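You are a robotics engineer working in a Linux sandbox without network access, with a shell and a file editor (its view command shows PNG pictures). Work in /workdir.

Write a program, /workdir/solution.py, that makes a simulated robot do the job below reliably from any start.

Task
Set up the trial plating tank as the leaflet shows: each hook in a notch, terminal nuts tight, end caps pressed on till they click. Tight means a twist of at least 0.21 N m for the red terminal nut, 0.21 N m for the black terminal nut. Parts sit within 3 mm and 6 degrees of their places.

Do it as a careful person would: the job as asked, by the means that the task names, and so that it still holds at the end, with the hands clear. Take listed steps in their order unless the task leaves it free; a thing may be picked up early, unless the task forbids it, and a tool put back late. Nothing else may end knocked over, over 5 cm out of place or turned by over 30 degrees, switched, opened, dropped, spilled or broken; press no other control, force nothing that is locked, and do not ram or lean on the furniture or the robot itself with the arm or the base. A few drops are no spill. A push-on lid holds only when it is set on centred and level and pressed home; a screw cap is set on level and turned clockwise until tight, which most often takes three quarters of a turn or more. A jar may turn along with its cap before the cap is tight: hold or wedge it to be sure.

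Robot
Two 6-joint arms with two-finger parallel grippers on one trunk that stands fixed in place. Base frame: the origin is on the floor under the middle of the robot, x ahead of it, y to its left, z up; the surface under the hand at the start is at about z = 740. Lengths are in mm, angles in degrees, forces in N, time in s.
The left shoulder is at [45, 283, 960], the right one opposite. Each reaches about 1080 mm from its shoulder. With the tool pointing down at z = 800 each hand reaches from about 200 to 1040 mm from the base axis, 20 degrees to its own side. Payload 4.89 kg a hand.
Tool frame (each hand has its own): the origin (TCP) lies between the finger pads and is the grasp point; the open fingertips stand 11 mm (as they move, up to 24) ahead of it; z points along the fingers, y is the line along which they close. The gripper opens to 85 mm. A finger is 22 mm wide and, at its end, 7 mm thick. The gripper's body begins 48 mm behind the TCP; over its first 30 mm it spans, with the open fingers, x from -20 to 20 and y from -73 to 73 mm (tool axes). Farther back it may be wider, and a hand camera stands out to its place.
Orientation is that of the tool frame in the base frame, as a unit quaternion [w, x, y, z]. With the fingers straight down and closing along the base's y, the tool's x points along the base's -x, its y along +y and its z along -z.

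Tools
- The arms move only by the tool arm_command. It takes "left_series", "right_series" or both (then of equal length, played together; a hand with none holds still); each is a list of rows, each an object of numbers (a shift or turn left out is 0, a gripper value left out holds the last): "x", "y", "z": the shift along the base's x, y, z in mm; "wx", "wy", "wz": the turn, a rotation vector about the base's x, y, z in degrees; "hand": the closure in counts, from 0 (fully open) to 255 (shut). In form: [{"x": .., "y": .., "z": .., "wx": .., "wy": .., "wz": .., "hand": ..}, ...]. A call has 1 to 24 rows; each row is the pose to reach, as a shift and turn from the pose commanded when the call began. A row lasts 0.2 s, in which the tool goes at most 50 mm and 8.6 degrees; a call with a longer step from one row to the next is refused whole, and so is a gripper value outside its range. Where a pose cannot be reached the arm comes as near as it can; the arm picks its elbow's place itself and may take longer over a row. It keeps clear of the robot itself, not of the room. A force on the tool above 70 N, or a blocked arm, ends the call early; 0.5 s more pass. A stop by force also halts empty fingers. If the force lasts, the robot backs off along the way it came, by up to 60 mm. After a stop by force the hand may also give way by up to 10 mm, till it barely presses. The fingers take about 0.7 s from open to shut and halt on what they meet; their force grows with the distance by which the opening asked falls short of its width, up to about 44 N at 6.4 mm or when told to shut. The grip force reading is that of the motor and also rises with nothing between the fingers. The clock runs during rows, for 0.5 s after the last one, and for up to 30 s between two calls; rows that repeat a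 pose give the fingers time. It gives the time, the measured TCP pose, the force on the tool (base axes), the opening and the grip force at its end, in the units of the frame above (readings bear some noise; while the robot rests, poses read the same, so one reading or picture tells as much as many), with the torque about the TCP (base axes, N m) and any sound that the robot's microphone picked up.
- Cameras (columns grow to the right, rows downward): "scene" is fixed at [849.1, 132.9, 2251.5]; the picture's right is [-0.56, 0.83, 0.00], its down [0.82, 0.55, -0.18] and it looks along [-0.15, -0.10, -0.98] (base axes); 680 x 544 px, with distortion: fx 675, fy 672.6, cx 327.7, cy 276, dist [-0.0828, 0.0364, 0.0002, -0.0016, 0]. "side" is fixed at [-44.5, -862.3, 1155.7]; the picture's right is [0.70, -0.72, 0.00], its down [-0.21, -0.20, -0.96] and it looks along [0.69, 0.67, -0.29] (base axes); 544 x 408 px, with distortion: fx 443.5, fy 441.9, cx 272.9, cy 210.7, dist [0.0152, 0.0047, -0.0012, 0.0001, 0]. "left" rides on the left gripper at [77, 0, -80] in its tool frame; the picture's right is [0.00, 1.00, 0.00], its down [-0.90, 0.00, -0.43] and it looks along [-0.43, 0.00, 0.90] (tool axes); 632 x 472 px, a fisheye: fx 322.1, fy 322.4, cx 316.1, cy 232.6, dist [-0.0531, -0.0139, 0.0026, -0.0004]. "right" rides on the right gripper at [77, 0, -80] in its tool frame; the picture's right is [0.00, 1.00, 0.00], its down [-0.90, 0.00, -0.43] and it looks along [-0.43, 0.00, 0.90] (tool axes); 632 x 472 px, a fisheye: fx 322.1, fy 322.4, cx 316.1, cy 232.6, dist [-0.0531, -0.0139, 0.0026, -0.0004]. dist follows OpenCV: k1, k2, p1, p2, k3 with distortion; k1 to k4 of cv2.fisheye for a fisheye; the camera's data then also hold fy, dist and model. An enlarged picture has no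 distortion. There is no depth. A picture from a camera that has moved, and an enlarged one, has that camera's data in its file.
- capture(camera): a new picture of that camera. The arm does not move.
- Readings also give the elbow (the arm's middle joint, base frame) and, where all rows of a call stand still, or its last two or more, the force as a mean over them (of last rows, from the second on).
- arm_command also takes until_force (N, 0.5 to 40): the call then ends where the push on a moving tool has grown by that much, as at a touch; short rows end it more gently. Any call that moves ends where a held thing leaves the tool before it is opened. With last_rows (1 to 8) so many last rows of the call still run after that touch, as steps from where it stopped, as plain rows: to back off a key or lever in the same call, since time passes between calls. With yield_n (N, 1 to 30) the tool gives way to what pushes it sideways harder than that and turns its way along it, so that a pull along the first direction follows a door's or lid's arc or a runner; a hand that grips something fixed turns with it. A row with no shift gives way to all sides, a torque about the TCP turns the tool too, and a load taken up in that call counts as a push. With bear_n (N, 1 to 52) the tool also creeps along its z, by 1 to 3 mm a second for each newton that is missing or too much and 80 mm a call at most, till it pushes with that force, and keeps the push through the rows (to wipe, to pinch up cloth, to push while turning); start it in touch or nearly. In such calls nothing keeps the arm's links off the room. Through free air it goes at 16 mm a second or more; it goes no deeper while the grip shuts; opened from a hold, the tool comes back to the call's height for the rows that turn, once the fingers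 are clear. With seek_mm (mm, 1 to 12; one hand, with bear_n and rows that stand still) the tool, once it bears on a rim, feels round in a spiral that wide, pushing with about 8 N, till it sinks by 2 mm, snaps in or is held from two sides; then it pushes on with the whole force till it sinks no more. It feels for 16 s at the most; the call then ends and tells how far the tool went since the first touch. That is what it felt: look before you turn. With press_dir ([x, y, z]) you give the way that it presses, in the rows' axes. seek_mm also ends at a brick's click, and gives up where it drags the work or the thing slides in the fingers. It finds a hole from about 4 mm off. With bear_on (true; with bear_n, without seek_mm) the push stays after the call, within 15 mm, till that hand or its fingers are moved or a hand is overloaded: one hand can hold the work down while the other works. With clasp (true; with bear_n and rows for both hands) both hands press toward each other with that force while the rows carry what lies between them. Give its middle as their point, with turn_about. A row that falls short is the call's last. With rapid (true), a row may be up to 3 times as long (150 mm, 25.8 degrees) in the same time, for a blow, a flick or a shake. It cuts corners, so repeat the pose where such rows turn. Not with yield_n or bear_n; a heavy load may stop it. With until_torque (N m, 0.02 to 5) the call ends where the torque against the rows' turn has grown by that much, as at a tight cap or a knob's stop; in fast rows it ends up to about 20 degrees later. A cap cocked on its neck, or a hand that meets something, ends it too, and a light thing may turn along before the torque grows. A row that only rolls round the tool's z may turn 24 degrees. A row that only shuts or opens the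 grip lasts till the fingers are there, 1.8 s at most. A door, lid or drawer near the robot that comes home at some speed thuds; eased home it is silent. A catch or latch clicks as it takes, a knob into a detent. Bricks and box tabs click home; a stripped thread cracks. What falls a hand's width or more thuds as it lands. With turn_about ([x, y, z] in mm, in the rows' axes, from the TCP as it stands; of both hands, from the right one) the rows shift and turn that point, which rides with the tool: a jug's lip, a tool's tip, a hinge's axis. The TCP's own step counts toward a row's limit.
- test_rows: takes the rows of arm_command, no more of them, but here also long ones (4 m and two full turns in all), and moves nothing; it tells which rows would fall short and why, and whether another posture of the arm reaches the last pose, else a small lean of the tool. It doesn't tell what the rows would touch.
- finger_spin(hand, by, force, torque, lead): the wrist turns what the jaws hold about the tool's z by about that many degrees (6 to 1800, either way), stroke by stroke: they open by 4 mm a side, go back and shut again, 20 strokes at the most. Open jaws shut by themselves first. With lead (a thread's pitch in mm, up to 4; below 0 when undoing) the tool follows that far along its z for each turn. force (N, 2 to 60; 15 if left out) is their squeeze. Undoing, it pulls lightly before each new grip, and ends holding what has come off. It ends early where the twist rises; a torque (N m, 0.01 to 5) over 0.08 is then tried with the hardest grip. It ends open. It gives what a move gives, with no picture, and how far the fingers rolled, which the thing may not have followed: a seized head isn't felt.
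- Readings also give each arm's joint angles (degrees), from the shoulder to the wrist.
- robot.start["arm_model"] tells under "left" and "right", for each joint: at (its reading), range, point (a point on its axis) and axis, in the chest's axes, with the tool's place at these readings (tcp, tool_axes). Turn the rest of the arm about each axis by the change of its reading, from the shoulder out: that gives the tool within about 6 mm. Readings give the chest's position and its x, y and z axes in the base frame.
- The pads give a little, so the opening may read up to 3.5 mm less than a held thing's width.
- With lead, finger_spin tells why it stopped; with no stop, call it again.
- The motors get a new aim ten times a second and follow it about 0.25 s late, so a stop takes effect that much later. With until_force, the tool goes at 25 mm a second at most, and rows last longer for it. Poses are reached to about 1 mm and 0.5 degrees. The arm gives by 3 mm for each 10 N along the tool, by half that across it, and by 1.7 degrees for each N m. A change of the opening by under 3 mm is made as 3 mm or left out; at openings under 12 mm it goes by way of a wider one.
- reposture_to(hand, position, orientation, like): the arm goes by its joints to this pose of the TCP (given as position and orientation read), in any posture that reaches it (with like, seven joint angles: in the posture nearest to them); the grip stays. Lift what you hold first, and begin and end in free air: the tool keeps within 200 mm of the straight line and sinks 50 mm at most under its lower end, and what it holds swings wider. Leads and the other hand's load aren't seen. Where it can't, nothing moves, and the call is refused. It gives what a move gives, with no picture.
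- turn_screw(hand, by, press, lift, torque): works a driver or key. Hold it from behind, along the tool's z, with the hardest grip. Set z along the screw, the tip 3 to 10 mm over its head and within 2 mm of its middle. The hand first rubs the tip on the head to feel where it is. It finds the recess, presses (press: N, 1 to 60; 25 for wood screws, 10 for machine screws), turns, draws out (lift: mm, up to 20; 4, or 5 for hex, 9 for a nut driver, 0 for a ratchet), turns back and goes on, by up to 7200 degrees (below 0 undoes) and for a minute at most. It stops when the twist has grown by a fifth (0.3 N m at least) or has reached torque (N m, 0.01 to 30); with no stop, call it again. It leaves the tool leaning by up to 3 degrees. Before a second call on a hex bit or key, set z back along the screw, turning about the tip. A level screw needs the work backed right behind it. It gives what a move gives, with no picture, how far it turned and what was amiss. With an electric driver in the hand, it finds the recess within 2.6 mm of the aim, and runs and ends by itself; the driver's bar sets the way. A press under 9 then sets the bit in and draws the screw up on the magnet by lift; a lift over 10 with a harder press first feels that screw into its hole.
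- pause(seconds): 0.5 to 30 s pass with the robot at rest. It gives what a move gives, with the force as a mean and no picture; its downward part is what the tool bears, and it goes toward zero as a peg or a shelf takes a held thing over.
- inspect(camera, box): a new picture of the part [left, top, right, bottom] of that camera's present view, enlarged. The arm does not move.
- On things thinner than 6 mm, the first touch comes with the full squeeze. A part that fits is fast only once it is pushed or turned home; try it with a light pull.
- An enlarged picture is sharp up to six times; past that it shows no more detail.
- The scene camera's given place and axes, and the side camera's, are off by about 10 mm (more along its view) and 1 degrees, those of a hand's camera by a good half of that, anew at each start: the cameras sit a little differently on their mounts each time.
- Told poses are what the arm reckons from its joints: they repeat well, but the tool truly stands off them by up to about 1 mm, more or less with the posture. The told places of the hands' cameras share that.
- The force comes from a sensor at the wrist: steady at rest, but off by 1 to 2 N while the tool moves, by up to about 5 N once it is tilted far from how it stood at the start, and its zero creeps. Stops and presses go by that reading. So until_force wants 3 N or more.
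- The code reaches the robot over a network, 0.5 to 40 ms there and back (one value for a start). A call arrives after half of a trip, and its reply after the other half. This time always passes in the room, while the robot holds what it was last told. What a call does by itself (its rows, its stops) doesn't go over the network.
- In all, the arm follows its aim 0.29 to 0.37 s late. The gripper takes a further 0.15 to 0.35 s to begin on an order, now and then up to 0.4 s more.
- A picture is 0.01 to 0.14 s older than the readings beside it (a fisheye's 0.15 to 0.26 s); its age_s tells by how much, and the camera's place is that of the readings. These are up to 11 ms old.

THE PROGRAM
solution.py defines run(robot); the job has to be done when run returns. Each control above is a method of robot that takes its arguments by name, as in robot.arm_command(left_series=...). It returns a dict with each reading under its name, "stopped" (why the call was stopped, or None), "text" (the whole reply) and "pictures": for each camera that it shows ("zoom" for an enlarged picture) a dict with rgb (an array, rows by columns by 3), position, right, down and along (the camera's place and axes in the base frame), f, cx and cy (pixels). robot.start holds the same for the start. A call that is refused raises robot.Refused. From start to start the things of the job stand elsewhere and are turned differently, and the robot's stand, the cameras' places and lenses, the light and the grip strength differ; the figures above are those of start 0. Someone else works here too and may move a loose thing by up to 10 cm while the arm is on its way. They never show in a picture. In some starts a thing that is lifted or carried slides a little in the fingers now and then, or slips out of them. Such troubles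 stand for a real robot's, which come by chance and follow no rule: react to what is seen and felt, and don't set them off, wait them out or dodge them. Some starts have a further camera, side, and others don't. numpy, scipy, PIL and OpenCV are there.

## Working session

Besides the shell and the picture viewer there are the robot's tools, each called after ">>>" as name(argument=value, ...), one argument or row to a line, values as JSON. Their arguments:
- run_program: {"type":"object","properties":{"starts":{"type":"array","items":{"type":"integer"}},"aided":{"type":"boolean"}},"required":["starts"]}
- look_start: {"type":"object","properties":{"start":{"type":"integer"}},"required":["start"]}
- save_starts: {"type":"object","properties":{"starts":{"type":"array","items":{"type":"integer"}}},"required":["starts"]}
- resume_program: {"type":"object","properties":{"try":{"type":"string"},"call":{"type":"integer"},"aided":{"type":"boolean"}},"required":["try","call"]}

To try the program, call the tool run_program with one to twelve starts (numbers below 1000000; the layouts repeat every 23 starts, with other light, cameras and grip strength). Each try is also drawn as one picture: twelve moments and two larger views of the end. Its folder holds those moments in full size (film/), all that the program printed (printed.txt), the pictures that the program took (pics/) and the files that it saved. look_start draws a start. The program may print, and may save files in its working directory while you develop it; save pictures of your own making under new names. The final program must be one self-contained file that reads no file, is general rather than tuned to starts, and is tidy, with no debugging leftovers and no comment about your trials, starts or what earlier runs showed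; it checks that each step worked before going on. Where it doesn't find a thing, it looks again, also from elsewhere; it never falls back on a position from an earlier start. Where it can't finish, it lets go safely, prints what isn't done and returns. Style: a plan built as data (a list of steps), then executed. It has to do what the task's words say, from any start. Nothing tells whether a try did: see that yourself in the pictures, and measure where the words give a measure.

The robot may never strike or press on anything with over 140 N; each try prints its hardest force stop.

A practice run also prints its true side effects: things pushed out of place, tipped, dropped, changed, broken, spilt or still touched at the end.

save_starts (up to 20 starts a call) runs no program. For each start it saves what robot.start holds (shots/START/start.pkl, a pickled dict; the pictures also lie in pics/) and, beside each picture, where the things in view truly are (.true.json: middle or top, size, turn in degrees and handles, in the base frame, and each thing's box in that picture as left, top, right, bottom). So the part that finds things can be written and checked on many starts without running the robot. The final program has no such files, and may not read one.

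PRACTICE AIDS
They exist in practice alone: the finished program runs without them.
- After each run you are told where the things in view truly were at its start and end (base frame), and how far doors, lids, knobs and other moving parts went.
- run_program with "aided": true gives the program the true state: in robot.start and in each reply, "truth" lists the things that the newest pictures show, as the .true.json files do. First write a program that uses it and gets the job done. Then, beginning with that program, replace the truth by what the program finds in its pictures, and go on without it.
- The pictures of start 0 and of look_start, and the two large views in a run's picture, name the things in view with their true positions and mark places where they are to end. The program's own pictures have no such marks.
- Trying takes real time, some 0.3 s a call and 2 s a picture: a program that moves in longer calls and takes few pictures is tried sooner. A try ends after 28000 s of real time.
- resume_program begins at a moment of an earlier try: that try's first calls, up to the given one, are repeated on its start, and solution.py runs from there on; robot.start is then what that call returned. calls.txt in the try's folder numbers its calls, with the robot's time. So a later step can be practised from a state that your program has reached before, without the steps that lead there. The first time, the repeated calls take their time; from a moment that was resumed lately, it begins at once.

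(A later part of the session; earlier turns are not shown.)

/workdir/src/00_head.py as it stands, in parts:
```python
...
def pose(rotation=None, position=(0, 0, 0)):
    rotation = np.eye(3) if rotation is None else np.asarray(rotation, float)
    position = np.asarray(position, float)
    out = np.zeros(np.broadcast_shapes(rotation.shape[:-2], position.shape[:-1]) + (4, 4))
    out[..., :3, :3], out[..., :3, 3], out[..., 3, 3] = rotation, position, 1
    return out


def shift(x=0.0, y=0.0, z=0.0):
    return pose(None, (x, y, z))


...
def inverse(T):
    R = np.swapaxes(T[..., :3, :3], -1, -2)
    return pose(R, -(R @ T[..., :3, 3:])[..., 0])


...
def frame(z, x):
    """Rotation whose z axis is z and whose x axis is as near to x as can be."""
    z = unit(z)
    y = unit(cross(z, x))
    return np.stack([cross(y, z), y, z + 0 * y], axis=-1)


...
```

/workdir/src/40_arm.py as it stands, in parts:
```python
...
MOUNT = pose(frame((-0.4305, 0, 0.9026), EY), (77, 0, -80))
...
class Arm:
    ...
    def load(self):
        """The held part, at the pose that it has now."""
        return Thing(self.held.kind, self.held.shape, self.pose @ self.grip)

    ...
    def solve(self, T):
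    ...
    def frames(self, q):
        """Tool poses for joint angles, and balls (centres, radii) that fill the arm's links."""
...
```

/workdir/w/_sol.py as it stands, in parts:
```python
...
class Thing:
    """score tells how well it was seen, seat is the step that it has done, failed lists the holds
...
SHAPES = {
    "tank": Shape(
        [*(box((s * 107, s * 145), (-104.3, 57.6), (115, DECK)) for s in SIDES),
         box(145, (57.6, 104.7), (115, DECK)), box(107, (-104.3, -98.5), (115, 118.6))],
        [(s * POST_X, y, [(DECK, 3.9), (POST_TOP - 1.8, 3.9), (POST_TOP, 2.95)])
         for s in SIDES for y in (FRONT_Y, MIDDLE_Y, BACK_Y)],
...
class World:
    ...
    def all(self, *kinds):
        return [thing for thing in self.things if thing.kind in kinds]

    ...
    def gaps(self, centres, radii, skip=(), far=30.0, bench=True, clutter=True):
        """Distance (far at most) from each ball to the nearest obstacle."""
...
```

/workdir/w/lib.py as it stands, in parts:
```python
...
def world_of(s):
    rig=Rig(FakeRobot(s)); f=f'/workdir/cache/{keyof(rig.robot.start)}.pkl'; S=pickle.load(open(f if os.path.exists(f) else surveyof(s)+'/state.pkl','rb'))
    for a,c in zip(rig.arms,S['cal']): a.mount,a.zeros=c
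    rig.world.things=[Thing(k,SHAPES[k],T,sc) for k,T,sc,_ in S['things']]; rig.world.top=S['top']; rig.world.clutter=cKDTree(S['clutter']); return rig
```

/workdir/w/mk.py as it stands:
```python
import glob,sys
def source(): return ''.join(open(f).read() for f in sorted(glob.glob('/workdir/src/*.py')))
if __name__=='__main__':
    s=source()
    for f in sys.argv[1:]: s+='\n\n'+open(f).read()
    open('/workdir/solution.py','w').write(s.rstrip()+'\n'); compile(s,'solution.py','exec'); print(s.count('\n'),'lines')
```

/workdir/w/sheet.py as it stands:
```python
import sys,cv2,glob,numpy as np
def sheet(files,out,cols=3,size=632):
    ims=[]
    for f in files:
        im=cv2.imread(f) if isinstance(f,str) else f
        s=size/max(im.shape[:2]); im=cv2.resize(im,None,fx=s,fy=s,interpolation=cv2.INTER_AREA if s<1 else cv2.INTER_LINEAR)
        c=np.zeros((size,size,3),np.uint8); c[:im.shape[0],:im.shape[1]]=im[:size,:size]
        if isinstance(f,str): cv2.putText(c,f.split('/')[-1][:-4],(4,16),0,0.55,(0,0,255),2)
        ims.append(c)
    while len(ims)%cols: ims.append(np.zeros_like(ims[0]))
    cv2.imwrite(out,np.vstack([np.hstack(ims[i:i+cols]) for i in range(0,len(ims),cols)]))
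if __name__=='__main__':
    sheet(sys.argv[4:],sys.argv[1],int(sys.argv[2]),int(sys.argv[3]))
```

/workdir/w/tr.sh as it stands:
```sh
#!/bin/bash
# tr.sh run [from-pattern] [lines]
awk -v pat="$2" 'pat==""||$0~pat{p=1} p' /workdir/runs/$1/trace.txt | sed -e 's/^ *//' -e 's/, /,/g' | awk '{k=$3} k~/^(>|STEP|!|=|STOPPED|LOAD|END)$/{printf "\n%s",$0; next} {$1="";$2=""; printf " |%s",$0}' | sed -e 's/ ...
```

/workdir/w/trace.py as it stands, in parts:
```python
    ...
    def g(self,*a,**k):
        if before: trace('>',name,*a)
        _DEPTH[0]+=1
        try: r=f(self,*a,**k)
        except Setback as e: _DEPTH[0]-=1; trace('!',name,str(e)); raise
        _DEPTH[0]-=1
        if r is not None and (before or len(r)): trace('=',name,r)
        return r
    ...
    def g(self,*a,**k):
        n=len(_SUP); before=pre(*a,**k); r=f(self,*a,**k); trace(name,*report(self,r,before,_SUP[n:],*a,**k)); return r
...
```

```bash
cd /workdir; w/tr.sh 020_start0 "" 140; cat w/o1.txt | tail -4
```

```text
 | missing {}
0 c0 STEP 0 heater in its hole
0 c0 > pick pick heater l c1.1 w26 tip[0,0,11] rel0 tilt0 at[714,291,851] heater in its hole | sight True 0.76 [0.3,0.5,0.0] n1 | unshifted True 0.74 25.60 n2
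25 c14 > seat seat heater l c0.0 w26 tip[0,0,11] rel0 tilt0 at[658,-174,864] heater in its hole | align 0.61 [0.4,-0.8] [[0.3,-0.5]] | gauge 2 0.66 0.66 [-0.5,0.3,-0.1,0.2,-0.2,-0.4] n3 | lower 3.15 [-0.1,-0.8,-0.9] | lower 1.44 [0.4,-0.7,0.2] | lower 1.04 [-0.7,4.2,0.2] | lower 1.25 [-6.4,1.0,0.1] | lower 3.55 [0.1,-0.7,-1.3] | lower 2.83 [5.1,-1.6,-2.0] | lower 1.74 [-4.0,1.7,-1.2] | lower 1.35 [-0.3,-0.3,0.2] | lo
111 c77 ! seat the heater does not go into its seat
112 c78 > seat seat heater l c1.4 w26 tip[1,0,11] rel1 tilt0 at[658,-174,864] heater in its hole | align 0.57 [-2.1,-1.2] [[-0.2,-0.7]] | gauge 2 0.67 0.67 [-0.5,1.1,-0.1,2.9,1.7,0.3] n4 | lower 0.60 [-0.2,-0.3,0.3] | align 0.70 [-1.4,-1.2] [[-0.0,-0.5]] | shows_seated True 0.73 [0.7,0.2,0.5,-0.5,-0.1,1.3] n5
143 c95 STEP 1 thermometer in its hole
143 c95 > pick pick thermometer l c5.1 w6 tip[-2,3,-31] rel75 tilt16 at[758,202,757] thermometer in its hole | sight True 0.58 [0.1,0.2,0.2] n6
161 c102 > confirm <thermometer [725,228,758] z[0.78,-0.62,-0.02] s0.81>
172 c111 = confirm True
172 c111 ! pick the fingers did not get hold of the thermometer
172 c111 > pick pick thermometer l c6.2 w6 tip[-2,3,-62] rel60 tilt32 at[757,201,758] thermometer in its hole | sight True 0.57 [0.1,-0.1,0.2] n7 | unshifted True 0.57 6.10 n8
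192 c123 > hand_over pass thermometer r c3.6 w32 tip[0,0,5] rel0 tilt30 at[484,136,947] thermometer in its hole | gauge 2 0.62 0.62 [0.3,0.1,-0.9,-0.7,0.1,0.1] n9
221 c138 > seat seat thermometer r c0.0 w32 tip[0,-1,6] rel0 tilt0 at[590,-154,864] thermometer in its hole | align 0.66 [-1.9,-0.4] [[0.4,-0.6]] | gauge 2 0.71 0.71 [0.5,0.4,0.1,0.9,-0.0,-0.5] n10 | lower -0.26 [-0.7,-0.6,0.7] | align 0.67 [-1.9,-0.3] [[0.0,-0.4]] | shows_seated True 0.70 [0.3,0.1,-0.4,-0.4,-0.1,-60.0] n11
257 c155 STEP 2 air pipe in its hole
257 c155 > pick pick air pipe l c1.4 w24 tip[0,0,5] rel0 tilt0 at[657,287,851] air pipe in its hole | sight True 0.71 [-1.3,-0.3,0.1] n12 | unshifted True 0.69 23.60 n13
284 c169 > seat seat air pipe l c0.0 w24 tip[0,0,5] rel0 tilt0 at[523,-135,864] air pipe in its hole | align 0.71 [-1.9,-0.3] [[-0.1,-0.1]] | gauge 2 0.63 0.63 [-0.2,-0.2,0.1,0.0,-0.3,-0.0] n14 | lower 0.43 [0.0,-0.7,1.1] | align 0.79 [-1.9,-0.2] [[-0.2,0.0]] | shows_seated True 0.67 [0.2,0.2,0.4,-0.4,0.3,30.1] n15
313 c185 STEP 3 front anode bar
313 c185 > pick pick anode bar r c0.8 w13 tip[0,0,-3] rel0 tilt0 at[654,158,755] front anode bar | sight True 0.76 [0.8,-1.5,0.4] n16 | unshifted True 0.68 14.10 n17
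344 c200 > seat seat anode bar r c0.0 w13 tip[0,0,-3] rel0 tilt0 at[634,-8,863] front anode bar | align 0.60 [-1.3,-0.3] [[0.2,0.3]] | gauge 2 0.64 0.64 [0.2,-0.3,0.1,-0.2,-0.1,0.0] n18 | lower 0.70 [-1.0,-0.4,-2.2] | align 0.65 [-1.5,-0.4] [[0.1,0.0]] | shows_seated True 0.69 [-0.8,0.2,0.7,0.3,0.0,0.0] n19
372 c215 STEP 4 cathode bar
372 c215 > pick pick cathode bar l c1.2 w13 tip[-18,0,1] rel0 tilt0 at[651,383,741] cathode bar | sight True 0.75 [0.3,-0.6,0.2] n20
395 c225 > confirm <cathode bar [651,382,748] z[-0.0,-0.01,1.0] s0.66>
405 c234 = confirm True
405 c234 ! pick the fingers did not get hold of the cathode bar
405 c234 > pick pick cathode bar l c1.7 w13 tip[19,0,4] rel15 tilt15 at[651,382,741] cathode bar | sight True 0.74 [1.2,0.3,0.1] n21 | unshifted True 0.68 14.10 n22
423 c246 > seat seat cathode bar l c0.2 w13 tip[19,0,4] rel15 tilt15 at[619,-56,863] cathode bar | align 0.61 [-1.1,-0.5] [[0.8,-0.1]] | gauge 2 0.63 0.63 [-0.7,0.3,-0.2,-0.4,-0.1,0.1] n23 | lower 0.37 [-3.4,1.5,5.2] | align 0.62 [-1.4,-0.7] [[0.8,-0.4]] | shows_seated True 0.65 [-0.3,-0.4,0.7,-0.1,-0.2,-179.9] n24
446 c260 STEP 5 back anode bar
446 c260 > pick pick anode bar r c0.8 w13 tip[0,0,-3] rel0 tilt0 at[656,116,754] back anode bar | sight True 0.77 [0.6,-1.5,0.5] n25 | unshifted True 0.68 14.10 n26
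473 c273 > seat seat anode bar r c0.0 w13 tip[1,0,-3] rel0 tilt1 at[605,-104,863] back anode bar | align 0.66 [-2.0,-0.3] [[-0.1,0.4]] | gauge 2 0.68 0.68 [0.5,-0.4,-0.1,-0.2,-0.3,-0.1] n27 | lower 0.23 [-0.6,0.8,-2.6] | align 0.66 [-1.8,-0.3] [[0.0,0.3]] | shows_seated True 0.70 [-0.4,-0.3,0.3,-0.0,0.0,0.1] n28
502 c288 STEP 6 front red nut
502 c288 > pick pick red nut r c0.8 w27 tip[0,0,7] rel0 tilt2 at[604,-283,740] front red nut | sight True 0.55 [0.1,-1.2,0.1] n29 | unshifted True 0.59 26.80 n30
529 c301 > seat seat red nut r c0.0 w27 tip[0,0,6] rel0 tilt0 at[514,28,873] front red nut | align 0.69 [-1.1,-0.2] [[0.3,-0.6]] | gauge 2 0.57 0.57 [-0.3,-0.8,0.5,-0.5,-0.2,-0.0] n31 | lower 7.87 [-0.6,0.3,0.1] | spin 150.00 | spin 1000.00 | spin 900.00
727 c321 STOPPED finger_spin the twist at the wrist rose to the torque asked for | spin 127.00 | tighten [-0.4,-0.8,1.6]
731 c323 STEP 7 black nut
731 c323 > pick pick black nut r c0.8 w27 tip[0,0,7] rel0 tilt2 at[599,-377,740] black nut | sight True 0.60 [0.6,-1.5,0.2] n32 | unshifted True 0.56 27.60 n33
754 c336 > seat seat black nut r c0.0 w27 tip[0,1,6] rel0 tilt0 at[739,-91,873] black nut | align 0.51 [-1.5,-0.5] [[-0.1,0.9]] | gauge 2 0.50 0.50 [0.6,-0.1,0.9,-0.7,-0.0,0.0] n34 | lower 8.42 [-1.3,-0.2,-0.2] | spin 150.00 | spin 900.00 | spin 900.00
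953 c354 STOPPED finger_spin the twist at the wrist rose to the torque asked for | spin 226.00 | tighten [0.1,0.5,2.8]
957 c356 STEP 8 back red nut
957 c356 > pick pick red nut r c0.8 w27 tip[0,0,7] rel0 tilt2 at[501,-469,740] back red nut | sight True 0.53 [0.4,-0.8,0.1] n35 | unshifted True 0.58 27.90 n36
982 c369 > seat seat red nut r c0.0 w27 tip[0,0,7] rel0 tilt0 at[485,-68,873] back red nut | align 0.71 [-1.7,-0.1] [[0.2,-0.6]] | gauge 2 0.54 0.54 [0.4,-0.4,0.4,-0.9,0.2,-0.0] n37 | lower 7.77 [-0.7,0.2,-0.2] | spin 150.00 | spin 900.00 | spin 900.00
1178 c387 STOPPED finger_spin the twist at the wrist rose to the torque asked for | spin 226.00 | tighten [-0.2,-0.1,2.4]
1182 c389 STEP 9 front end cap
1182 c389 > pick pick cap r c1.1 w18 tip[0,0,7] rel0 tilt1 at[531,-390,740] front end cap | sight True 0.69 [1.1,-1.3,0.1] n38 | unshifted True 0.61 18.10 n39
1209 c402 > seat seat cap r c0.0 w18 tip[0,0,7] rel0 tilt1 at[754,-43,873] front end cap | align 0.57 [-1.4,-0.8] [[-0.3,0.5]] | gauge 2 0.51 0.51 [0.5,0.2,1.4,0.0,-0.1,-0.0] n40 | lower 3.43 [-0.2,-0.3,2.2] | HEARD snap
1246 c418 STEP 10 middle end cap
1246 c418 > pick pick cap r c1.1 w18 tip[0,0,7] rel0 tilt1 at[559,-259,740] middle end cap | sight True 0.58 [1.2,-1.1,0.0] n41 | unshifted True 0.61 18.10 n42
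1271 c431 > seat seat cap r c0.0 w18 tip[0,0,7] rel0 tilt0 at[500,-20,873] middle end cap | align 0.70 [-1.7,-0.0] [[0.3,-0.5]] | gauge 2 0.62 0.62 [0.8,-0.1,0.3,0.0,-0.2,0.0] n43 | lower 2.13 [-0.2,0.3,0.7] | HEARD snap
1304 c446 STEP 11 back end cap
1304 c446 > pick pick cap r c1.9 w18 tip[0,0,7] rel0 tilt0 at[414,-169,741] back end cap | sight True 0.64 [0.8,-1.2,0.0] n44 | unshifted True 0.63 17.70 n45
1329 c459 > seat seat cap r c0.0 w18 tip[0,0,7] rel0 tilt0 at[725,-139,873] back end cap | align 0.52 [-1.6,-0.6] [[0.2,0.6]] | gauge 2 0.57 0.57 [0.5,0.0,0.3,0.2,-0.1,-0.0] n46 | lower 2.51 [-0.2,-0.5,0.7] | HEARD snap
1365 c475 STEP 12 panel at -60 mm
1365 c475 > pick pick panel r c4.0 w38 tip[0,0,-50] rel75 tilt2 at[512,-206,755] panel at -60 mm | sight True 0.72 [-0.4,-0.4,0.0] n47 | unshifted True 0.77 37.60 n48
1391 c488 > hand_over pass panel l c3.0 w23 tip[0,0,-10] rel0 tilt38 at[495,177,947] panel at -60 mm | gauge 2 0.75 0.75 [-0.3,-0.4,-0.6,0.6,-0.3,-2.2] n49
1416 c502 > seat seat panel l c0.0 w23 tip[0,0,-10] rel0 tilt0 at[677,-72,872] panel at -60 mm | align 0.64 [-1.0,0.0] [[0.0,0.2]] | gauge 2 0.66 0.66 [-0.7,-0.2,-0.0,0.1,-0.0,-0.0] n50 | align 0.62 [-1.0,-0.3] [[-0.2,0.0]] | gauge 2 0.63 0.63 [0.0,-0.1,0.3,0.1,-0.2,0.0] n51 | lower 2.88 [0.1,0.0,0.1] | lower 4.37 [4.2,-1.4,-2.2] | lower 2.68 [-0.3,0.2,-0.2] | lower 7.65 [0.2,-0.3,-0.3] | lower 4.29 [-2.3,-0.1,-1.3]
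1475 c540 ! seat the panel does not go into its seat
1476 c541 > seat seat panel l c1.4 w23 tip[1,0,-10] rel1 tilt0 at[677,-72,872] panel at -60 mm | align 0.64 [-1.0,0.0] [[0.1,0.3]] | gauge 2 0.67 0.68 [-0.0,-0.0,-0.2,-0.2,-0.1,-0.1] n52 | align 0.62 [-1.2,-0.2] [[-0.2,0.0]] | gauge 2 0.64 0.64 [0.2,-0.1,0.4,0.2,0.0,-0.2] n53 | lower 3.09 [0.0,-0.4,0.3] | lower 5.18 [3.7,-1.2,-1.0] | lower 2.79 [-0.6,0.1,0.2] | lower 7.88 [0.3,-0.1,0.2] | lower 8.10 [-0.6,-0.2,-0.3]
1533 c579 ! seat the panel does not go into its seat
1534 c580 > seat seat panel l c2.9 w23 tip[0,0,-11] rel1 tilt1 at[677,-72,872] panel at -60 mm | align 0.64 [-0.9,-0.0] [[0.1,0.2]] | gauge 2 0.68 0.68 [0.1,-0.0,0.0,-0.2,0.7,-0.1] n54 | align 0.61 [-1.0,-0.1] [[-0.2,0.0]] | gauge 2 0.65 0.66 [-0.2,0.0,-0.1,0.0,-0.8,0.1] n55 | lower 3.14 [0.3,0.7,1.0] | lower 4.43 [0.0,-0.3,-1.3] | lower 3.04 [0.1,-0.1,0.4] | lower 7.82 [-0.1,0.7,0.4] | lower 7.75 [0.0,0.2,-0.4]
1592 c618 ! seat the panel does not go into its seat
1593 c619 > seat seat panel l c4.4 w23 tip[0,0,-11] rel1 tilt1 at[677,-72,872] panel at -60 mm | align 0.56 [-0.9,0.3] [[0.2,0.8]] | gauge 2 0.67 0.67 [0.2,0.1,-4.2,-0.0,0.5,-0.0] n56
1606 c625 > seat seat panel l c3.2 w23 tip[0,0,-6] rel0 tilt0 at[677,-72,872] panel at -60 mm | align 0.61 [-1.1,0.1] [[0.5,-0.5]] | gauge 2 0.68 0.69 [-0.5,-0.1,-0.4,-0.1,0.1,0.4] n57 | align 0.59 [-0.9,-0.1] [[-0.3,-0.3]] | gauge 2 0.64 0.65 [0.8,0.1,0.9,-0.1,-0.2,-0.6] n58 | lower 3.58 [0.0,0.5,0.6] | lower 3.38 [0.0,-0.4,0.8] | lower 3.39 [-0.9,-0.1,0.0] | lower 8.27 [0.9,-0.4,1.1] | lower 8.50 [-0.6,-0.5,0.2]
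1662 c663 ! seat the panel does not go into its seat
1663 c664 > seat seat panel l c4.8 w23 tip[0,0,-7] rel0 tilt1 at[677,-72,872] panel at -60 mm | align 0.66 [-1.3,0.2] [[0.4,-0.4]] | gauge 2 0.68 0.68 [-1.0,-0.0,-1.0,0.1,0.6,0.7] n59 | align 0.59 [-0.8,-0.1] [[-0.4,-0.1]] | gauge 2 0.60 0.60 [0.8,0.1,1.1,0.6,0.1,-2.4] n60 | lower 3.57 [-1.2,-3.8,-1.0] | lower 4.26 [0.6,-6.5,-2.7] | lower 7.17 [-0.9,-1.2,-1.3] | lower 8.26 [1.0,-1.6,-1.4] | lower 8.58 [0.6,-0.9,-0.6]
1717 c702 ! seat the panel does not go into its seat
1718 c703 > seat seat panel l c6.3 w23 tip[0,0,-7] rel1 tilt1 at[677,-72,872] panel at -60 mm | align 0.57 [-1.6,0.5] [[0.2,-0.6]] | gauge 2 0.68 0.68 [-0.4,-0.2,-0.9,-0.6,-0.4,2.0] n61 | align 0.51 [-0.9,-0.1] [[-0.4,-0.6]] | gauge 2 0.64 0.64 [0.5,0.0,0.9,0.0,-0.4,0.0] n62 | lower 3.46 [0.2,-0.2,0.3] | lower 3.46 [0.8,-0.7,0.6] | lower 3.57 [0.1,-0.1,-0.4] | lower 7.65 [1.7,-1.0,-1.7] | lower 8.57 [0.2,-0.3,0.9]
1774 c741 ! seat the panel does not go into its seat
1775 c742 > seat seat panel l c7.7 w23 tip[0,0,-7] rel0 tilt0 at[677,-72,872] panel at -60 mm | align 0.66 [-1.0,0.3] [[0.6,-0.2]] | gauge 2 0.67 0.68 [-0.7,-0.0,-1.0,-0.0,0.5,0.2] n63 | align 0.59 [0.3,-0.4] [[0.5,-0.5]] | gauge 2 0.65 0.65 [0.0,0.0,0.0,0.1,-0.2,-0.0] n64 | lower 2.60 [0.7,-0.1,0.0] | lower 2.40 [0.6,-0.3,-0.4] | lower 4.91 [-1.5,0.2,-1.7] | lower 7.49 [1.1,-0.7,-0.4] | lower 7.42 [0.5,-0.6,-0.2]
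1829 c780 ! seat the panel does not go into its seat
1830 c781 > seat seat panel l c8.6 w23 tip[1,0,-6] rel0 tilt0 at[677,-72,872] panel at -60 mm | align 0.61 [-1.1,0.3] [[0.5,-0.5]] | gauge 2 0.68 0.68 [0.0,0.0,-0.0,-0.0,0.1,-0.1] n65 | align 0.57 [0.2,-0.2] [[0.6,-0.6]] | gauge 2 0.67 0.67 [-0.1,-0.0,-3.1,0.0,0.3,0.2] n66 | lower 2.34 [0.5,0.1,0.3] | align 0.58 [0.1,-0.3] [[0.5,-0.8]] | shows_seated True 0.65 [0.2,0.0,2.1,0.3,0.3,-0.3] n67
1861 c801 STEP 13 panel at 0 mm
1861 c801 > pick pick panel r c4.0 w38 tip[0,0,-50] rel75 tilt2 at[521,-432,755] panel at 0 mm | sight True 0.71 [0.1,-0.5,0.4] n68 | unshifted True 0.77 38.00 n69
1887 c815 > hand_over pass panel l c3.0 w23 tip[0,0,-10] rel0 tilt38 at[414,174,947] panel at 0 mm | gauge 2 0.75 0.76 [-0.2,0.0,-0.0,-0.2,0.0,-1.3] n70
1916 c830 > seat seat panel l c0.0 w23 tip[0,0,-10] rel0 tilt1 at[620,-56,872] panel at 0 mm | align 0.68 [-1.0,0.2] [[0.0,0.3]] | gauge 2 0.72 0.72 [-0.5,-0.4,0.2,0.2,0.9,-0.2] n71 | align 0.55 [-1.0,-0.1] [[-0.2,-0.1]] | gauge 2 0.69 0.69 [0.1,-0.0,0.0,0.0,-0.7,-0.1] n72 | lower 2.62 [0.7,0.2,0.7] | lower 2.62 [4.8,-0.9,-0.6] | lower 2.73 [0.6,-0.1,0.2] | lower 7.62 [0.5,0.1,-2.0] | lower 7.74 [0.7,0.5,-0.2]
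1975 c868 ! seat the panel does not go into its seat
1976 c869 > seat seat panel l c1.4 w23 tip[0,0,-10] rel0 tilt1 at[620,-56,872] panel at 0 mm | align 0.68 [-1.4,0.4] [[0.2,0.3]] | gauge 2 0.69 0.69 [-0.2,-0.0,-0.3,0.0,0.7,0.2] n73 | align 0.53 [-1.0,-0.1] [[-0.3,-0.0]] | gauge 2 0.70 0.70 [0.4,-0.0,0.5,-0.1,-0.4,-0.3] n74 | lower 2.91 [0.3,0.4,0.5] | lower 2.90 [1.3,-0.5,0.0] | lower 2.81 [0.3,0.3,0.8] | lower 8.00 [1.9,-0.2,-2.0] | lower 8.02 [0.6,0.1,-0.5]
2030 c907 ! seat the panel does not go into its seat
2032 c908 > seat seat panel l c2.9 w23 tip[0,0,-11] rel1 tilt1 at[620,-56,872] panel at 0 mm | align 0.67 [-1.1,0.2] [[-0.1,0.3]] | gauge 2 0.72 0.72 [-0.3,0.0,-0.3,0.2,0.3,0.2] n75 | align 0.55 [-1.2,-0.2] [[-0.4,-0.1]] | gauge 2 0.68 0.68 [0.3,-0.1,0.3,-0.2,-0.7,-0.2] n76 | lower 2.69 [0.4,0.1,0.4] | lower 5.08 [4.4,-0.6,-1.4] | lower 2.79 [0.2,0.1,0.3] | lower 7.88 [1.7,-0.4,-1.8] | lower 7.90 [0.6,-0.1,-0.2]
2086 c946 ! seat the panel does not go into its seat
2087 c947 > seat seat panel l c4.4 w23 tip[0,1,-11] rel0 tilt1 at[620,-56,872] panel at 0 mm | align 0.67 [-1.2,0.2] [[-0.2,0.3]] | gauge 2 0.59 0.69 [-0.5,0.1,-4.2,0.1,0.8,0.1] n77
2097 c953 > seat seat panel l c3.2 w23 tip[1,0,-6] rel1 tilt1 at[620,-56,872] panel at 0 mm | align 0.64 [-1.1,0.4] [[0.6,0.4]] | gauge 2 0.72 0.72 [-0.0,-0.0,-0.1,-0.0,-0.3,0.0] n78 | align 0.51 [-0.9,-0.1] [[-0.2,0.0]] | gauge 2 0.68 0.68 [0.3,0.1,0.4,0.0,-0.4,-0.2] n79 | lower 2.66 [0.9,0.0,0.1] | lower 3.06 [3.8,-1.0,-1.3] | lower 2.47 [0.4,-0.1,0.0] | lower 7.06 [2.2,-1.0,-1.4] | lower 6.28 [-4.8,1.9,0.0]
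2152 c991 ! seat the panel does not go into its seat
2153 c992 > seat seat panel l c4.8 w23 tip[0,0,-7] rel0 tilt1 at[620,-56,872] panel at 0 mm | align 0.68 [-1.1,0.4] [[0.5,0.1]] | gauge 2 0.69 0.69 [-0.4,-0.0,-0.5,0.0,0.7,0.2] n80 | align 0.51 [-1.1,-0.1] [[-0.3,-0.1]] | gauge 2 0.68 0.68 [0.7,-0.0,0.8,-0.0,-0.6,-0.2] n81 | lower 2.85 [0.4,-0.3,0.5] | lower 4.14 [3.3,-1.5,-1.8] | lower 2.95 [-0.3,-0.1,-0.1] | lower 7.84 [1.0,-0.8,0.7] | lower 7.96 [0.0,-0.7,0.1]
2207 c1030 ! seat the panel does not go into its seat
2208 c1031 > seat seat panel l c6.3 w23 tip[0,0,-7] rel1 tilt1 at[620,-56,872] panel at 0 mm | align 0.67 [-0.9,0.1] [[0.2,0.2]] | gauge 2 0.71 0.71 [-0.2,0.1,-0.3,0.1,0.6,-0.0] n82 | align 0.51 [-1.2,-0.2] [[-0.3,-0.1]] | gauge 2 0.67 0.67 [0.1,-0.1,0.1,-0.1,-0.7,-0.1] n83 | lower 2.91 [0.4,-0.7,0.3] | lower 4.01 [4.7,-1.1,-1.0] | lower 2.72 [0.4,-0.8,0.3] | lower 7.70 [1.3,-1.2,0.5] | lower 7.63 [0.3,-1.1,0.1]
2263 c1069 ! seat the panel does not go into its seat
2264 c1070 > seat seat panel l c7.7 w23 tip[0,0,-7] rel1 tilt1 at[620,-56,872] panel at 0 mm | align 0.67 [-1.1,0.2] [[0.5,0.3]] | gauge 2 0.71 0.71 [-0.5,-0.0,-0.6,0.1,0.5,0.2] n84 | align 0.50 [-0.7,-0.4] [[-0.1,-0.1]] | gauge 2 0.68 0.68 [0.2,-0.0,0.4,-0.2,-1.2,-0.0] n85 | lower 2.74 [0.6,-0.8,0.4] | lower 5.24 [0.9,-0.8,-1.6] | lower 2.75 [-0.1,-1.3,0.7] | lower 7.63 [-0.2,-1.3,0.0] | lower 7.26 [-3.7,0.9,0.6]
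2318 c1108 ! seat the panel does not go into its seat
2319 c1109 > seat seat panel l c9.1 w23 tip[1,1,-7] rel0 tilt0 at[620,-56,872] panel at 0 mm | align 0.66 [-1.1,0.3] [[0.4,0.2]] | gauge 2 0.69 0.69 [-0.2,0.0,-0.5,0.1,1.1,0.1] n86 | align 0.50 [-0.9,-0.1] [[-0.3,0.1]] | gauge 2 0.69 0.69 [0.4,0.0,0.6,0.0,-0.4,-0.2] n87 | lower 2.88 [0.7,-1.5,0.7] | lower 2.77 [1.2,-0.7,0.7] | lower 2.88 [1.3,-1.2,0.4] | lower 7.37 [1.4,-0.7,-1.4] | lower 7.19 [-4.4,0.3,-0.7]
2374 c1147 ! seat the panel does not go into its seat
2375 c1148 > seat seat panel l c10.7 w23 tip[0,0,-7] rel1 tilt1 at[620,-56,872] panel at 0 mm | align 0.65 [-1.1,0.2] [[0.5,0.3]] | gauge 2 0.69 0.70 [-0.4,-0.0,-0.6,0.0,0.4,0.3] n88 | align 0.49 [-1.2,0.0] [[-0.2,0.2]] | gauge 2 0.70 0.70 [0.4,0.0,0.4,-0.1,-0.4,-0.3] n89 | lower 2.75 [0.7,-1.1,0.4] | lower 4.85 [4.7,-2.7,-0.6] | lower 2.66 [0.0,-0.9,1.0] | lower 7.74 [0.9,-1.5,-1.7] | lower 7.77 [0.2,-1.8,0.7]
2430 c1186 ! seat the panel does not go into its seat
2431 c1187 > seat seat panel l c12.1 w23 tip[0,0,-7] rel1 tilt1 at[620,-56,872] panel at 0 mm | align 0.68 [-1.3,0.4] [[0.4,0.1]] | gauge 2 0.70 0.70 [-0.4,0.0,-0.4,0.1,0.3,0.2] n90 | align 0.49 [-1.0,-0.4] [[-0.3,-0.4]] | gauge 2 0.69 0.69 [0.2,-0.1,0.3,-0.1,-0.6,-0.1] n91 | lower 2.61 [0.5,-1.4,1.1] | lower 3.50 [4.7,-2.7,-0.5] | lower 2.41 [0.4,-1.7,0.9] | lower 7.29 [1.1,-1.0,1.0] | lower 7.52 [1.1,-1.5,0.5]
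2486 c1225 ! seat the panel does not go into its seat
2487 c1226 > seat seat panel l c13.5 w23 tip[1,0,-7] rel0 tilt1 at[620,-56,872] panel at 0 mm | align 0.69 [-1.4,0.3] [[0.3,0.1]] | gauge 2 0.72 0.72 [-0.1,-0.0,-0.1,0.2,0.6,0.1] n92 | align 0.52 [-0.7,-0.2] [[-0.2,-0.1]] | gauge 2 0.70 0.70 [0.1,-0.0,0.3,-0.2,-0.9,-0.1] n93 | lower 2.59 [1.0,-1.2,1.1] | lower 3.19 [3.1,-2.0,-0.6] | lower 2.90 [0.7,-0.6,0.6] | lower 7.89 [0.7,-1.0,-1.5] | lower 7.51 [0.0,-1.7,0.7]
2542 c1264 ! seat the panel does not go into its seat
2543 c1265 > seat seat panel l c15.0 w23 tip[1,0,-7] rel0 tilt0 at[620,-56,872] panel at 0 mm | align 0.66 [-1.3,0.3] [[0.4,0.2]] | gauge 2 0.72 0.73 [-0.2,-0.0,-0.5,0.0,0.8,0.2] n94 | align 0.51 [-1.2,-0.2] [[-0.4,-0.2]] | gauge 2 0.69 0.69 [0.4,0.0,0.6,-0.0,-0.3,-0.1] n95 | lower 2.93 [0.5,-1.2,1.0] | lower 4.73 [4.2,-2.2,-1.0] | lower 2.84 [0.5,-1.1,0.7] | lower 7.72 [0.6,-1.8,1.0] | lower 7.95 [0.6,-1.0,0.6]
2598 c1303 ! seat the panel does not go into its seat
2599 c1304 > seat seat panel l c16.5 w23 tip[0,0,-7] rel1 tilt1 at[620,-56,872] panel at 0 mm | align 0.67 [-1.2,0.4] [[0.5,0.3]] | gauge 2 0.73 0.73 [-0.5,0.0,-0.6,0.1,0.4,0.1] n96 | align 0.51 [-0.7,-0.2] [[-0.1,-0.1]] | gauge 2 0.70 0.70 [0.2,0.0,0.2,-0.1,-0.6,-0.2] n97 | lower 2.26 [0.3,-0.7,0.8] | align 0.67 [-1.3,0.3] [[-0.3,0.3]] | shows_seated False 0.77 [-1.2,-0.6,2.7,-0.4,-0.3,0.0] n98 | align 0.66 [-0.4,0.
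2654 c1337 STEP 14 panel at 60 mm
2654 c1337 > pick pick panel l c6.9 w20 tip[0,0,6] rel30 tilt46 at[697,-290,763] narrow panel at 60 mm | sight True 0.72 [1.5,0.0,-0.0] n100
2675 c1347 STOPPED stopped in row 2 (left hand): the arm was blocked (forearm on something outside); the commanded pose is now the measured one
2675 c1347 > confirm <panel [742,-290,752] z[-0.97,-0.03,0.25] s0.64>
2700 c1358 = confirm True
2700 c1358 ! pick the left arm was stopped in row 2 (left hand): the arm was blocked (forearm on something outside); the commanded pose is now the measured one
2700 c1358 > pick pick panel r c8.8 w20 tip[0,0,6] rel30 tilt45 at[697,-291,763] panel at 60 mm | sight True 0.62 [-0.5,-0.1,-0.8] n101 | unshifted True 0.50 19.90 n102
2726 c1373 > seat seat panel r c3.7 w20 tip[0,0,6] rel30 tilt30 at[562,-39,872] drop6 panel at 60 mm | align 0.63 [-1.3,-0.1] [[0.1,0.2]] | gauge 2 0.70 0.73 [0.1,0.3,0.3,-0.5,-0.1,-0.1] n103 | align 0.67 [-0.9,-0.3] [[0.3,0.1]] | gauge 2 0.66 0.68 [0.0,0.4,-1.0,0.8,-0.3,0.8] n104 | lower 6.31 [-0.9,-3.4,-0.3] | align 0.67 [-1.5,-0.0] [[-0.3,0.2]] | shows_seated True 0.63 [-0.0,-0.3,1.5,-0.5,-0.0,0.1] n105
2760 c1393 STEP 15 front anode at -40 mm
2760 c1393 > pick pick anode r c4.5 w38 tip[0,0,-50] rel75 tilt3 at[717,-628,755] front anode at -40 mm | sight True 0.69 [-0.6,-0.2,-0.2] n106 | unshifted True 0.73 38.00 n107
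2789 c1407 > put_down rest anode r c4.5 w38 tip[0,0,-49] rel75 tilt2 at[309,-16,757] front anode at -40 mm | unshifted True 0.73 38.00 n108
2810 c1415 > confirm <anode [351,0,746] z[-0.9,-0.37,0.22] s0.80>
2819 c1422 = confirm True
2819 c1422 > pick pick anode r c4.6 w38 tip[0,0,-50] rel75 tilt4 at[309,-17,755] front anode at -40 mm | sight True 0.62 [0.0,-0.4,0.6] n109 | unshifted True 0.68 38.00 n110
2840 c1434 > put_down rest anode r c6.5 w38 tip[0,0,-49] rel75 tilt2 at[385,-28,757] front anode at -40 mm | unshifted True 0.67 38.00 n111
2857 c1441 > confirm <anode [350,0,747] z[0.76,-0.61,0.23] s0.76>
2868 c1448 = confirm True
2868 c1448 > pick pick anode r c4.5 w38 tip[0,0,-50] rel75 tilt3 at[385,-27,755] front anode at -40 mm | sight True 0.71 [-0.0,-0.2,0.2] n112 | unshifted True 0.75 38.00 n113
2886 c1460 > put_down rest anode r c8.5 w38 tip[0,0,-49] rel75 tilt2 at[385,-28,757] front anode at -40 mm | unshifted True 0.75 38.00 n114
2899 c1467 > confirm <anode [350,0,745] z[0.77,-0.6,0.22] s0.74>
2910 c1474 = confirm True
2910 c1474 > pick pick anode r c4.5 w38 tip[0,0,-50] rel75 tilt3 at[385,-28,755] front anode at -40 mm | sight True 0.72 [-0.4,-0.2,0.4] n115 | unshifted True 0.76 38.00 n116
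2930 c1486 > hand_over pass anode l c3.4 w23 tip[0,0,-10] rel0 tilt38 at[421,132,947] front anode at -40 mm | gauge 2 0.76 0.77 [-0.2,0.8,0.5,0.0,-0.4,0.3] n117
2954 c1500 > seat seat anode l c0.5 w23 tip[0,0,-10] rel0 tilt0 at[672,-19,872] front anode at -40 mm
2954 c1500 ! seat no free way for the right arm
2954 c1500 > seat seat anode l c2.0 w23 tip[0,0,-10] rel0 tilt0 at[672,-19,872] front anode at -40 mm
2954 c1500 ! seat no free way for the right arm
2954 c1500 > seat seat anode l c3.5 w23 tip[0,0,-10] rel0 tilt0 at[672,-19,872] front anode at -40 mm
2954 c1500 ! seat no free way for the right arm
2954 c1500 > seat seat anode l c5.0 w23 tip[0,0,-10] rel0 tilt0 at[672,-19,872] front anode at -40 mm
2954 c1500 ! seat no free way for the right arm
2954 c1500 > seat seat anode l c6.5 w23 tip[0,0,-10] rel0 tilt0 at[672,-19,872] front anode at -40 mm
2954 c1500 ! seat no free way for the right arm
2954 c1500 > seat seat anode l c8.0 w23 tip[0,0,-10] rel0 tilt0 at[672,-19,872] front anode at -40 mm
2954 c1500 ! seat no free way for the right arm
2954 c1500 > seat seat anode l c9.5 w23 tip[0,0,-10] rel0 tilt0 at[672,-19,872] front anode at -40 mm
2954 c1500 ! seat no free way for the right arm
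2954 c1500 > seat seat anode l c11.0 w23 tip[0,0,-10] rel0 tilt0 at[672,-19,872] front anode at -40 mm
2954 c1500 ! seat no free way for the right arm
2954 c1500 > seat seat anode l c12.5 w23 tip[0,0,-10] rel0 tilt0 at[672,-19,872] front anode at -40 mm
2954 c1500 ! seat no free way for the right arm
8 spsspsssssrsrsppppppKp 37s k7
9 spssspsssssrspprpspprp 35s 
10 ssssssssrssssprpKpsrppp 23s k9
11 spssssssssrsKspKpKpsrpprp 47s 10:c12 k7 k10 k10
```

View /workdir/runs/020_start0/film.png

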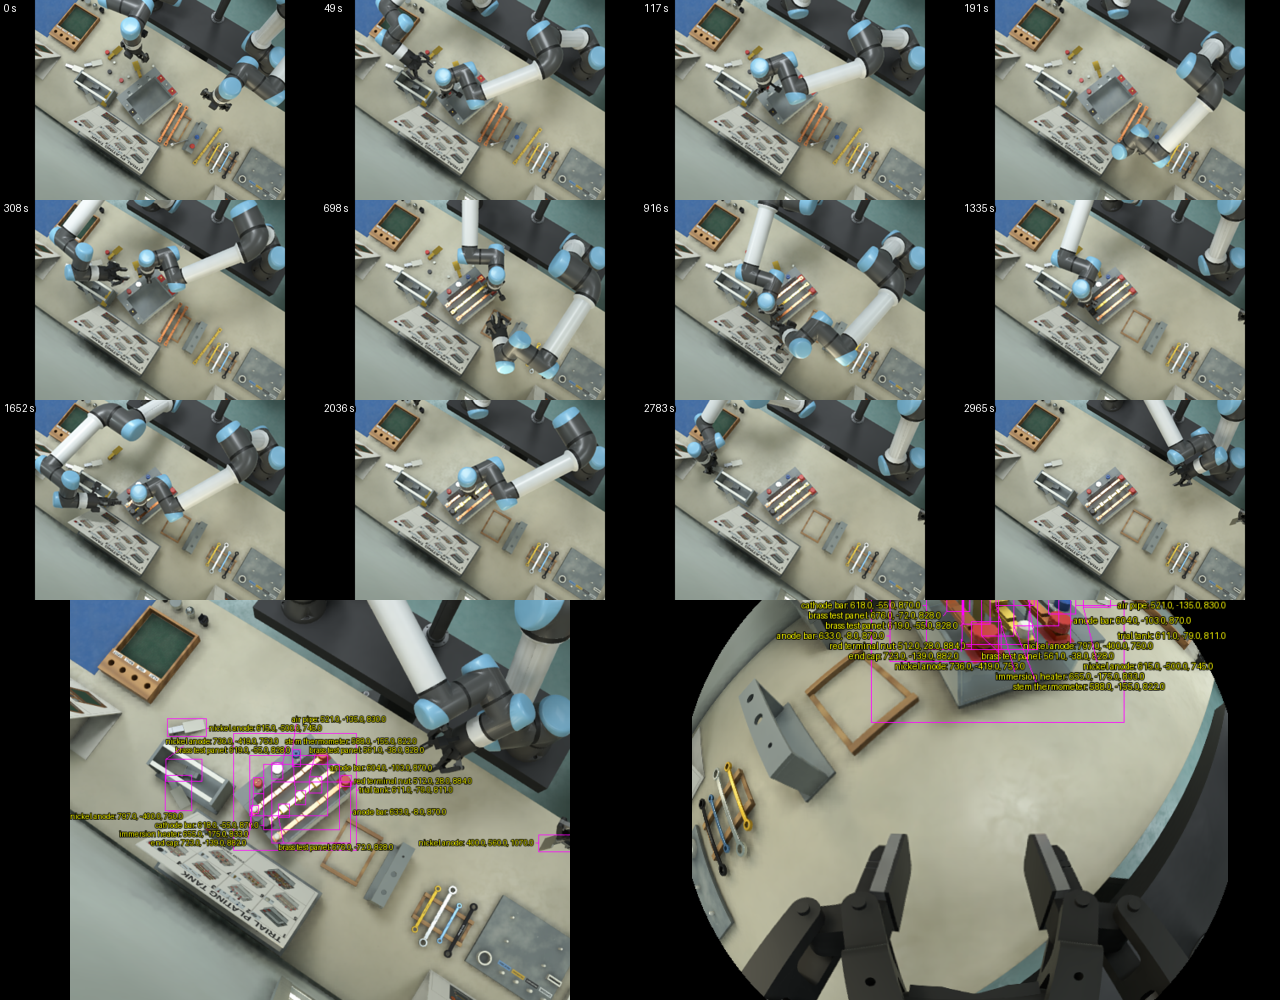

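```bash
cd /workdir/runs/020_start0; ls | grep -v "^n[0-9]" ; sed -n '98,104p;222,227p;1344,1350p;1497,1503p' calls.txt | cut -c1-260; sed -n 1,60p ../../w/lib.py | grep -n "def " ; python3 - <<'E'
import json
L=json.load(open('log.json')); print(L['views'][-3:])
E
```

```text
calls.txt
film
film.png
log.json
pics
printed.txt
solution.py
state.pkl
survey.pkl
trace.txt
98 152.4 s arm_command
99 153.4 s pause
100 153.4 s inspect
101 158.1 s arm_command
102 161.6 s arm_command
103 163.9 s arm_command
104 164.9 s pause
222 386.6 s arm_command
223 387.5 s arm_command
224 391.8 s arm_command
225 395.1 s arm_command
226 396.6 s arm_command
227 397.6 s pause
1344 2672.9 s arm_command
1345 2673.8 s arm_command
1346 2674.7 s arm_command
1347 2675.6 s arm_command
1348 2681.1 s arm_command
1349 2684.9 s arm_command
1350 2689.2 s arm_command
1497 2948.2 s arm_command
1498 2949.4 s arm_command
1499 2953.1 s arm_command
1500 2954.2 s pause
1501 2964.7 s arm_command
9:def loadview(f,arm,pos,opening=85):
12:def draw(v,things,others=(),crop=None,up=1):
22:def truth(s):
28:    def __init__(s,k): s.start=pickle.load(open(f'/workdir/shots/{k%23}/start.pkl','rb'))
29:def startof(d): return int(d.rstrip('/').split('start')[-1])
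30:def loadrun(d):
39:def plot_lines(L,W,things=(),out='w/a.png',x=(330,1130),y=(-750,600),s=1.4,pts=None):
53:def prepared(d):
[{'hand': 'right', 'tag': 'close', 'pos': [347.4, 1.2, 836.1], 'opening': 38.0, 'call': 1486}, {'hand': 'right', 'tag': 'close', 'pos': [387.0, 160.1, 925.5], 'opening': 38.0, 'call': 1491}, {'hand': 'left', 'tag': 'close', 'pos': [460.6, 99.3, 1012.5], 'opening': 37.6, 'call': 1492}]
```

```bash
cd /workdir/w; export OMP_NUM_THREADS=1; sed -n 1,12p lib.py; sed -n 26,38p lib.py; grep -n "def world_of" -A14 lib.py; ls ../runs/020_start0/pics | tail -8; ls ../runs/020_start0/pics | grep -c png; grep -n inspect ../runs/020_start0/calls.txt | awk -F'[: ]' '$2>1335 && $2<1350'
```

```text
import glob,json,pickle,sys,time,os,types
sys.path.insert(0,'/workdir/w')
import mk
open('/workdir/w/_sol.py','w').write(mk.source())
from _sol import *
import _sol as sol
from sheet import sheet
np.set_printoptions(precision=2,suppress=True,linewidth=170)
def loadview(f,arm,pos,opening=85):
    j=json.load(open(f[:-3]+'json')); j['rgb']=cv2.imread(f)[:,:,::-1].copy(); v=View(j,arm.name,pose(frame(j['along'],j['right'])@MOUNT[:3,:3].T,pos)); v.name=f
    v.blinds=[Thing('fingers',finger_shape(opening),None)]; arm.place(v); return v
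def draw(v,things,others=(),crop=None,up=1):
    return list(seen.values())
class FakeRobot:
    def __init__(s,k): s.start=pickle.load(open(f'/workdir/shots/{k%23}/start.pkl','rb'))
def startof(d): return int(d.rstrip('/').split('start')[-1])
def loadrun(d):
    """uncalibrated views of a survey run: rig, overview views, finger views"""
    rig=Rig(FakeRobot(startof(d))); fs=sorted(glob.glob(d+'/pics/*zoom.png'),key=lambda f:int(os.path.basename(f).split('_')[0]))
    if os.path.exists(d+'/log.json'): meta=json.load(open(d+'/log.json'))['views']
    else: meta=[dict(hand=m[0],tag='over',opening=85,pos=m[1][0]) for m in pickle.load(open(d+'/views.pkl','rb'))]
    out={}
    for f,m in zip(fs,meta):
        v=loadview(f,rig.arms[m['hand']=='left'],m['pos'],m['opening']); v.meta=m; out.setdefault(m['tag'],[]).append(v)
    return rig,out
86:def world_of(s):
87-    rig=Rig(FakeRobot(s)); f=f'/workdir/cache/{keyof(rig.robot.start)}.pkl'; S=pickle.load(open(f if os.path.exists(f) else surveyof(s)+'/state.pkl','rb'))
88-    for a,c in zip(rig.arms,S['cal']): a.mount,a.zeros=c
89-    rig.world.things=[Thing(k,SHAPES[k],T,sc) for k,T,sc,_ in S['things']]; rig.world.top=S['top']; rig.world.clutter=cKDTree(S['clutter']); return rig
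979_zoom.json
979_zoom.png
980_zoom.json
980_zoom.png
984_zoom.json
984_zoom.png
985_zoom.json
985_zoom.png
211
1337:1337 2655.0 s inspect
1343:1343 2671.9 s inspect
```

```bash
cd /workdir/w; export OMP_NUM_THREADS=1; cat > q1.py <<'E'
from lib import *
rig=world_of(0); S=pickle.load(open('../runs/020_start0/state.pkl','rb')); W=rig.world
W.things=[Thing(k,SHAPES[k],T,sc) for k,T,sc,_ in S['things']]
j=json.load(open('../runs/020_start0/pics/1343_zoom.json')); arm=rig.arms[1]
T=pose(frame(j['along'],j['right']),j['position'])@inverse(MOUNT)
for d in (0,8,30,70):
    q=arm.solve(T@shift(z=d)); _,c,r=arm.frames(q); g=W.gaps(c,r,far=200); print(d,q.round(),g.round())
print(c.round(),r)
print([(t.kind,t.pose[:3,3].round()) for t in W.all('shelf','leaflet','tank')])
E
python3 q1.py; ls ../runs/020_start0/film
```

```text
00_0s.png
01_49s.png
02_117s.png
03_191s.png
04_308s.png
05_698s.png
06_916s.png
07_1335s.png
08_1652s.png
09_2036s.png
10_2783s.png
11_2965s.pngTraceback (most recent call last):
  File "/workdir/w/q1.py", line 4, in <module>
    j=json.load(open('../runs/020_start0/pics/1343_zoom.json')); arm=rig.arms[1]
                ~~~~^^^^^^^^^^^^^^^^^^^^^^^^^^^^^^^^^^^^^^^^^^
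FileNotFoundError: [Errno 2] No such file or directory: '../runs/020_start0/pics/1343_zoom.json'
```

```bash
cd /workdir/w; export OMP_NUM_THREADS=1; ls ../runs/020_start0/pics | grep json | sort -n | awk -F_ '$1>1320 && $1<1360' | tr '\n' ' '; sed -i 's/1343_zoom/1342_zoom/' q1.py; python3 q1.py
```

```text
1340_zoom.json 1341_zoom.json 1345_zoom.json 1346_zoom.json Traceback (most recent call last):
  File "/workdir/w/q1.py", line 4, in <module>
    j=json.load(open('../runs/020_start0/pics/1342_zoom.json')); arm=rig.arms[1]
                ~~~~^^^^^^^^^^^^^^^^^^^^^^^^^^^^^^^^^^^^^^^^^^
FileNotFoundError: [Errno 2] No such file or directory: '../runs/020_start0/pics/1342_zoom.json'
```

```bash
cd /workdir/w; export OMP_NUM_THREADS=1; ls ../runs/020_start0/pics | grep json | sort -n | awk -F_ '$1>1290 && $1<1400' | tr '\n' ' '; grep inspect ../runs/020_start0/calls.txt | awk '$1>1290 && $1<1400{printf "%s ",$1}'; for k in 1340 1341 1345 1346; do python3 -c "import json;print(json.load(open('../runs/020_start0/pics/${k}_zoom.json'))['position'])"; done
```

```text
1300_zoom.json 1301_zoom.json 1305_zoom.json 1306_zoom.json 1340_zoom.json 1341_zoom.json 1345_zoom.json 1346_zoom.json 1379_zoom.json 1380_zoom.json 1384_zoom.json 1385_zoom.json 1393_zoom.json 1394_zoom.json 1399_zoom.json 1309 1310 1314 1315 1323 1324 1328 1331 1334 1337 1343 1352 1355 1358 1362 1373 1378 1379 1383 1384 1392 1393 1399 [545.5, -32.5, 1118.8]
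[759.2, -112.2, 1133.9]
[544.4, -37.9, 997.7]
[759.2, -112.0, 1133.9]
```

```bash
cd /workdir/w; export OMP_NUM_THREADS=1; n=$(grep inspect ../runs/020_start0/calls.txt | awk '$1<=1343' | wc -l); f=$(ls ../runs/020_start0/pics | grep zoom.json | sort -n | sed -n ${n}p); echo $n $f; sed -i "s/1342_zoom.json/$f/" q1.py; python3 q1.py
```

```text
177 1414_zoom.json
0 [  52.   64.   56.  151.  125. -136.] [200. 200. 188. 148. 103.  67.  43.  15. 200.  11.  52.  85.  73. 126.]
8 [  52.   65.   55.  151.  125. -136.] [200. 200. 181. 141.  96.  60.  37.   9. 200.   5.  45.  80.  67. 121.]
30 [  51.   67.   53.  151.  125. -137.] [200. 200. 162. 122.  77.  42.  21.  -9. 200.  -8.  28.  67.  52. 108.]
70 [  49.   72.   47.  152.  124. -139.] [200. 168. 125.  85.  42.  11.  -6. -22. 200. -17.   0.  47.  32.  85.]
[[ 324.  115. 1093.]
 [ 356.   78. 1065.]
 [ 388.   41. 1038.]
 [ 420.    3. 1011.]
 [ 452.  -34.  984.]
 [ 484.  -71.  957.]
 [ 516. -108.  930.]
 [ 548. -145.  902.]
 [ 220.   24. 1093.]
 [ 567. -128.  902.]
 [ 503. -184.  902.]
 [ 447. -232.  902.]
 [ 431. -213.  886.]
 [ 475. -264.  929.]] [62.   59.71 57.43 55.14 52.86 50.57 48.29 46.   70.   48.   46.   50.   46.   44.  ]
[('tank', array([612., -79., 740.])), ('shelf', array([810., -68., 740.])), ('leaflet', array([815., -68., 843.]))]
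```

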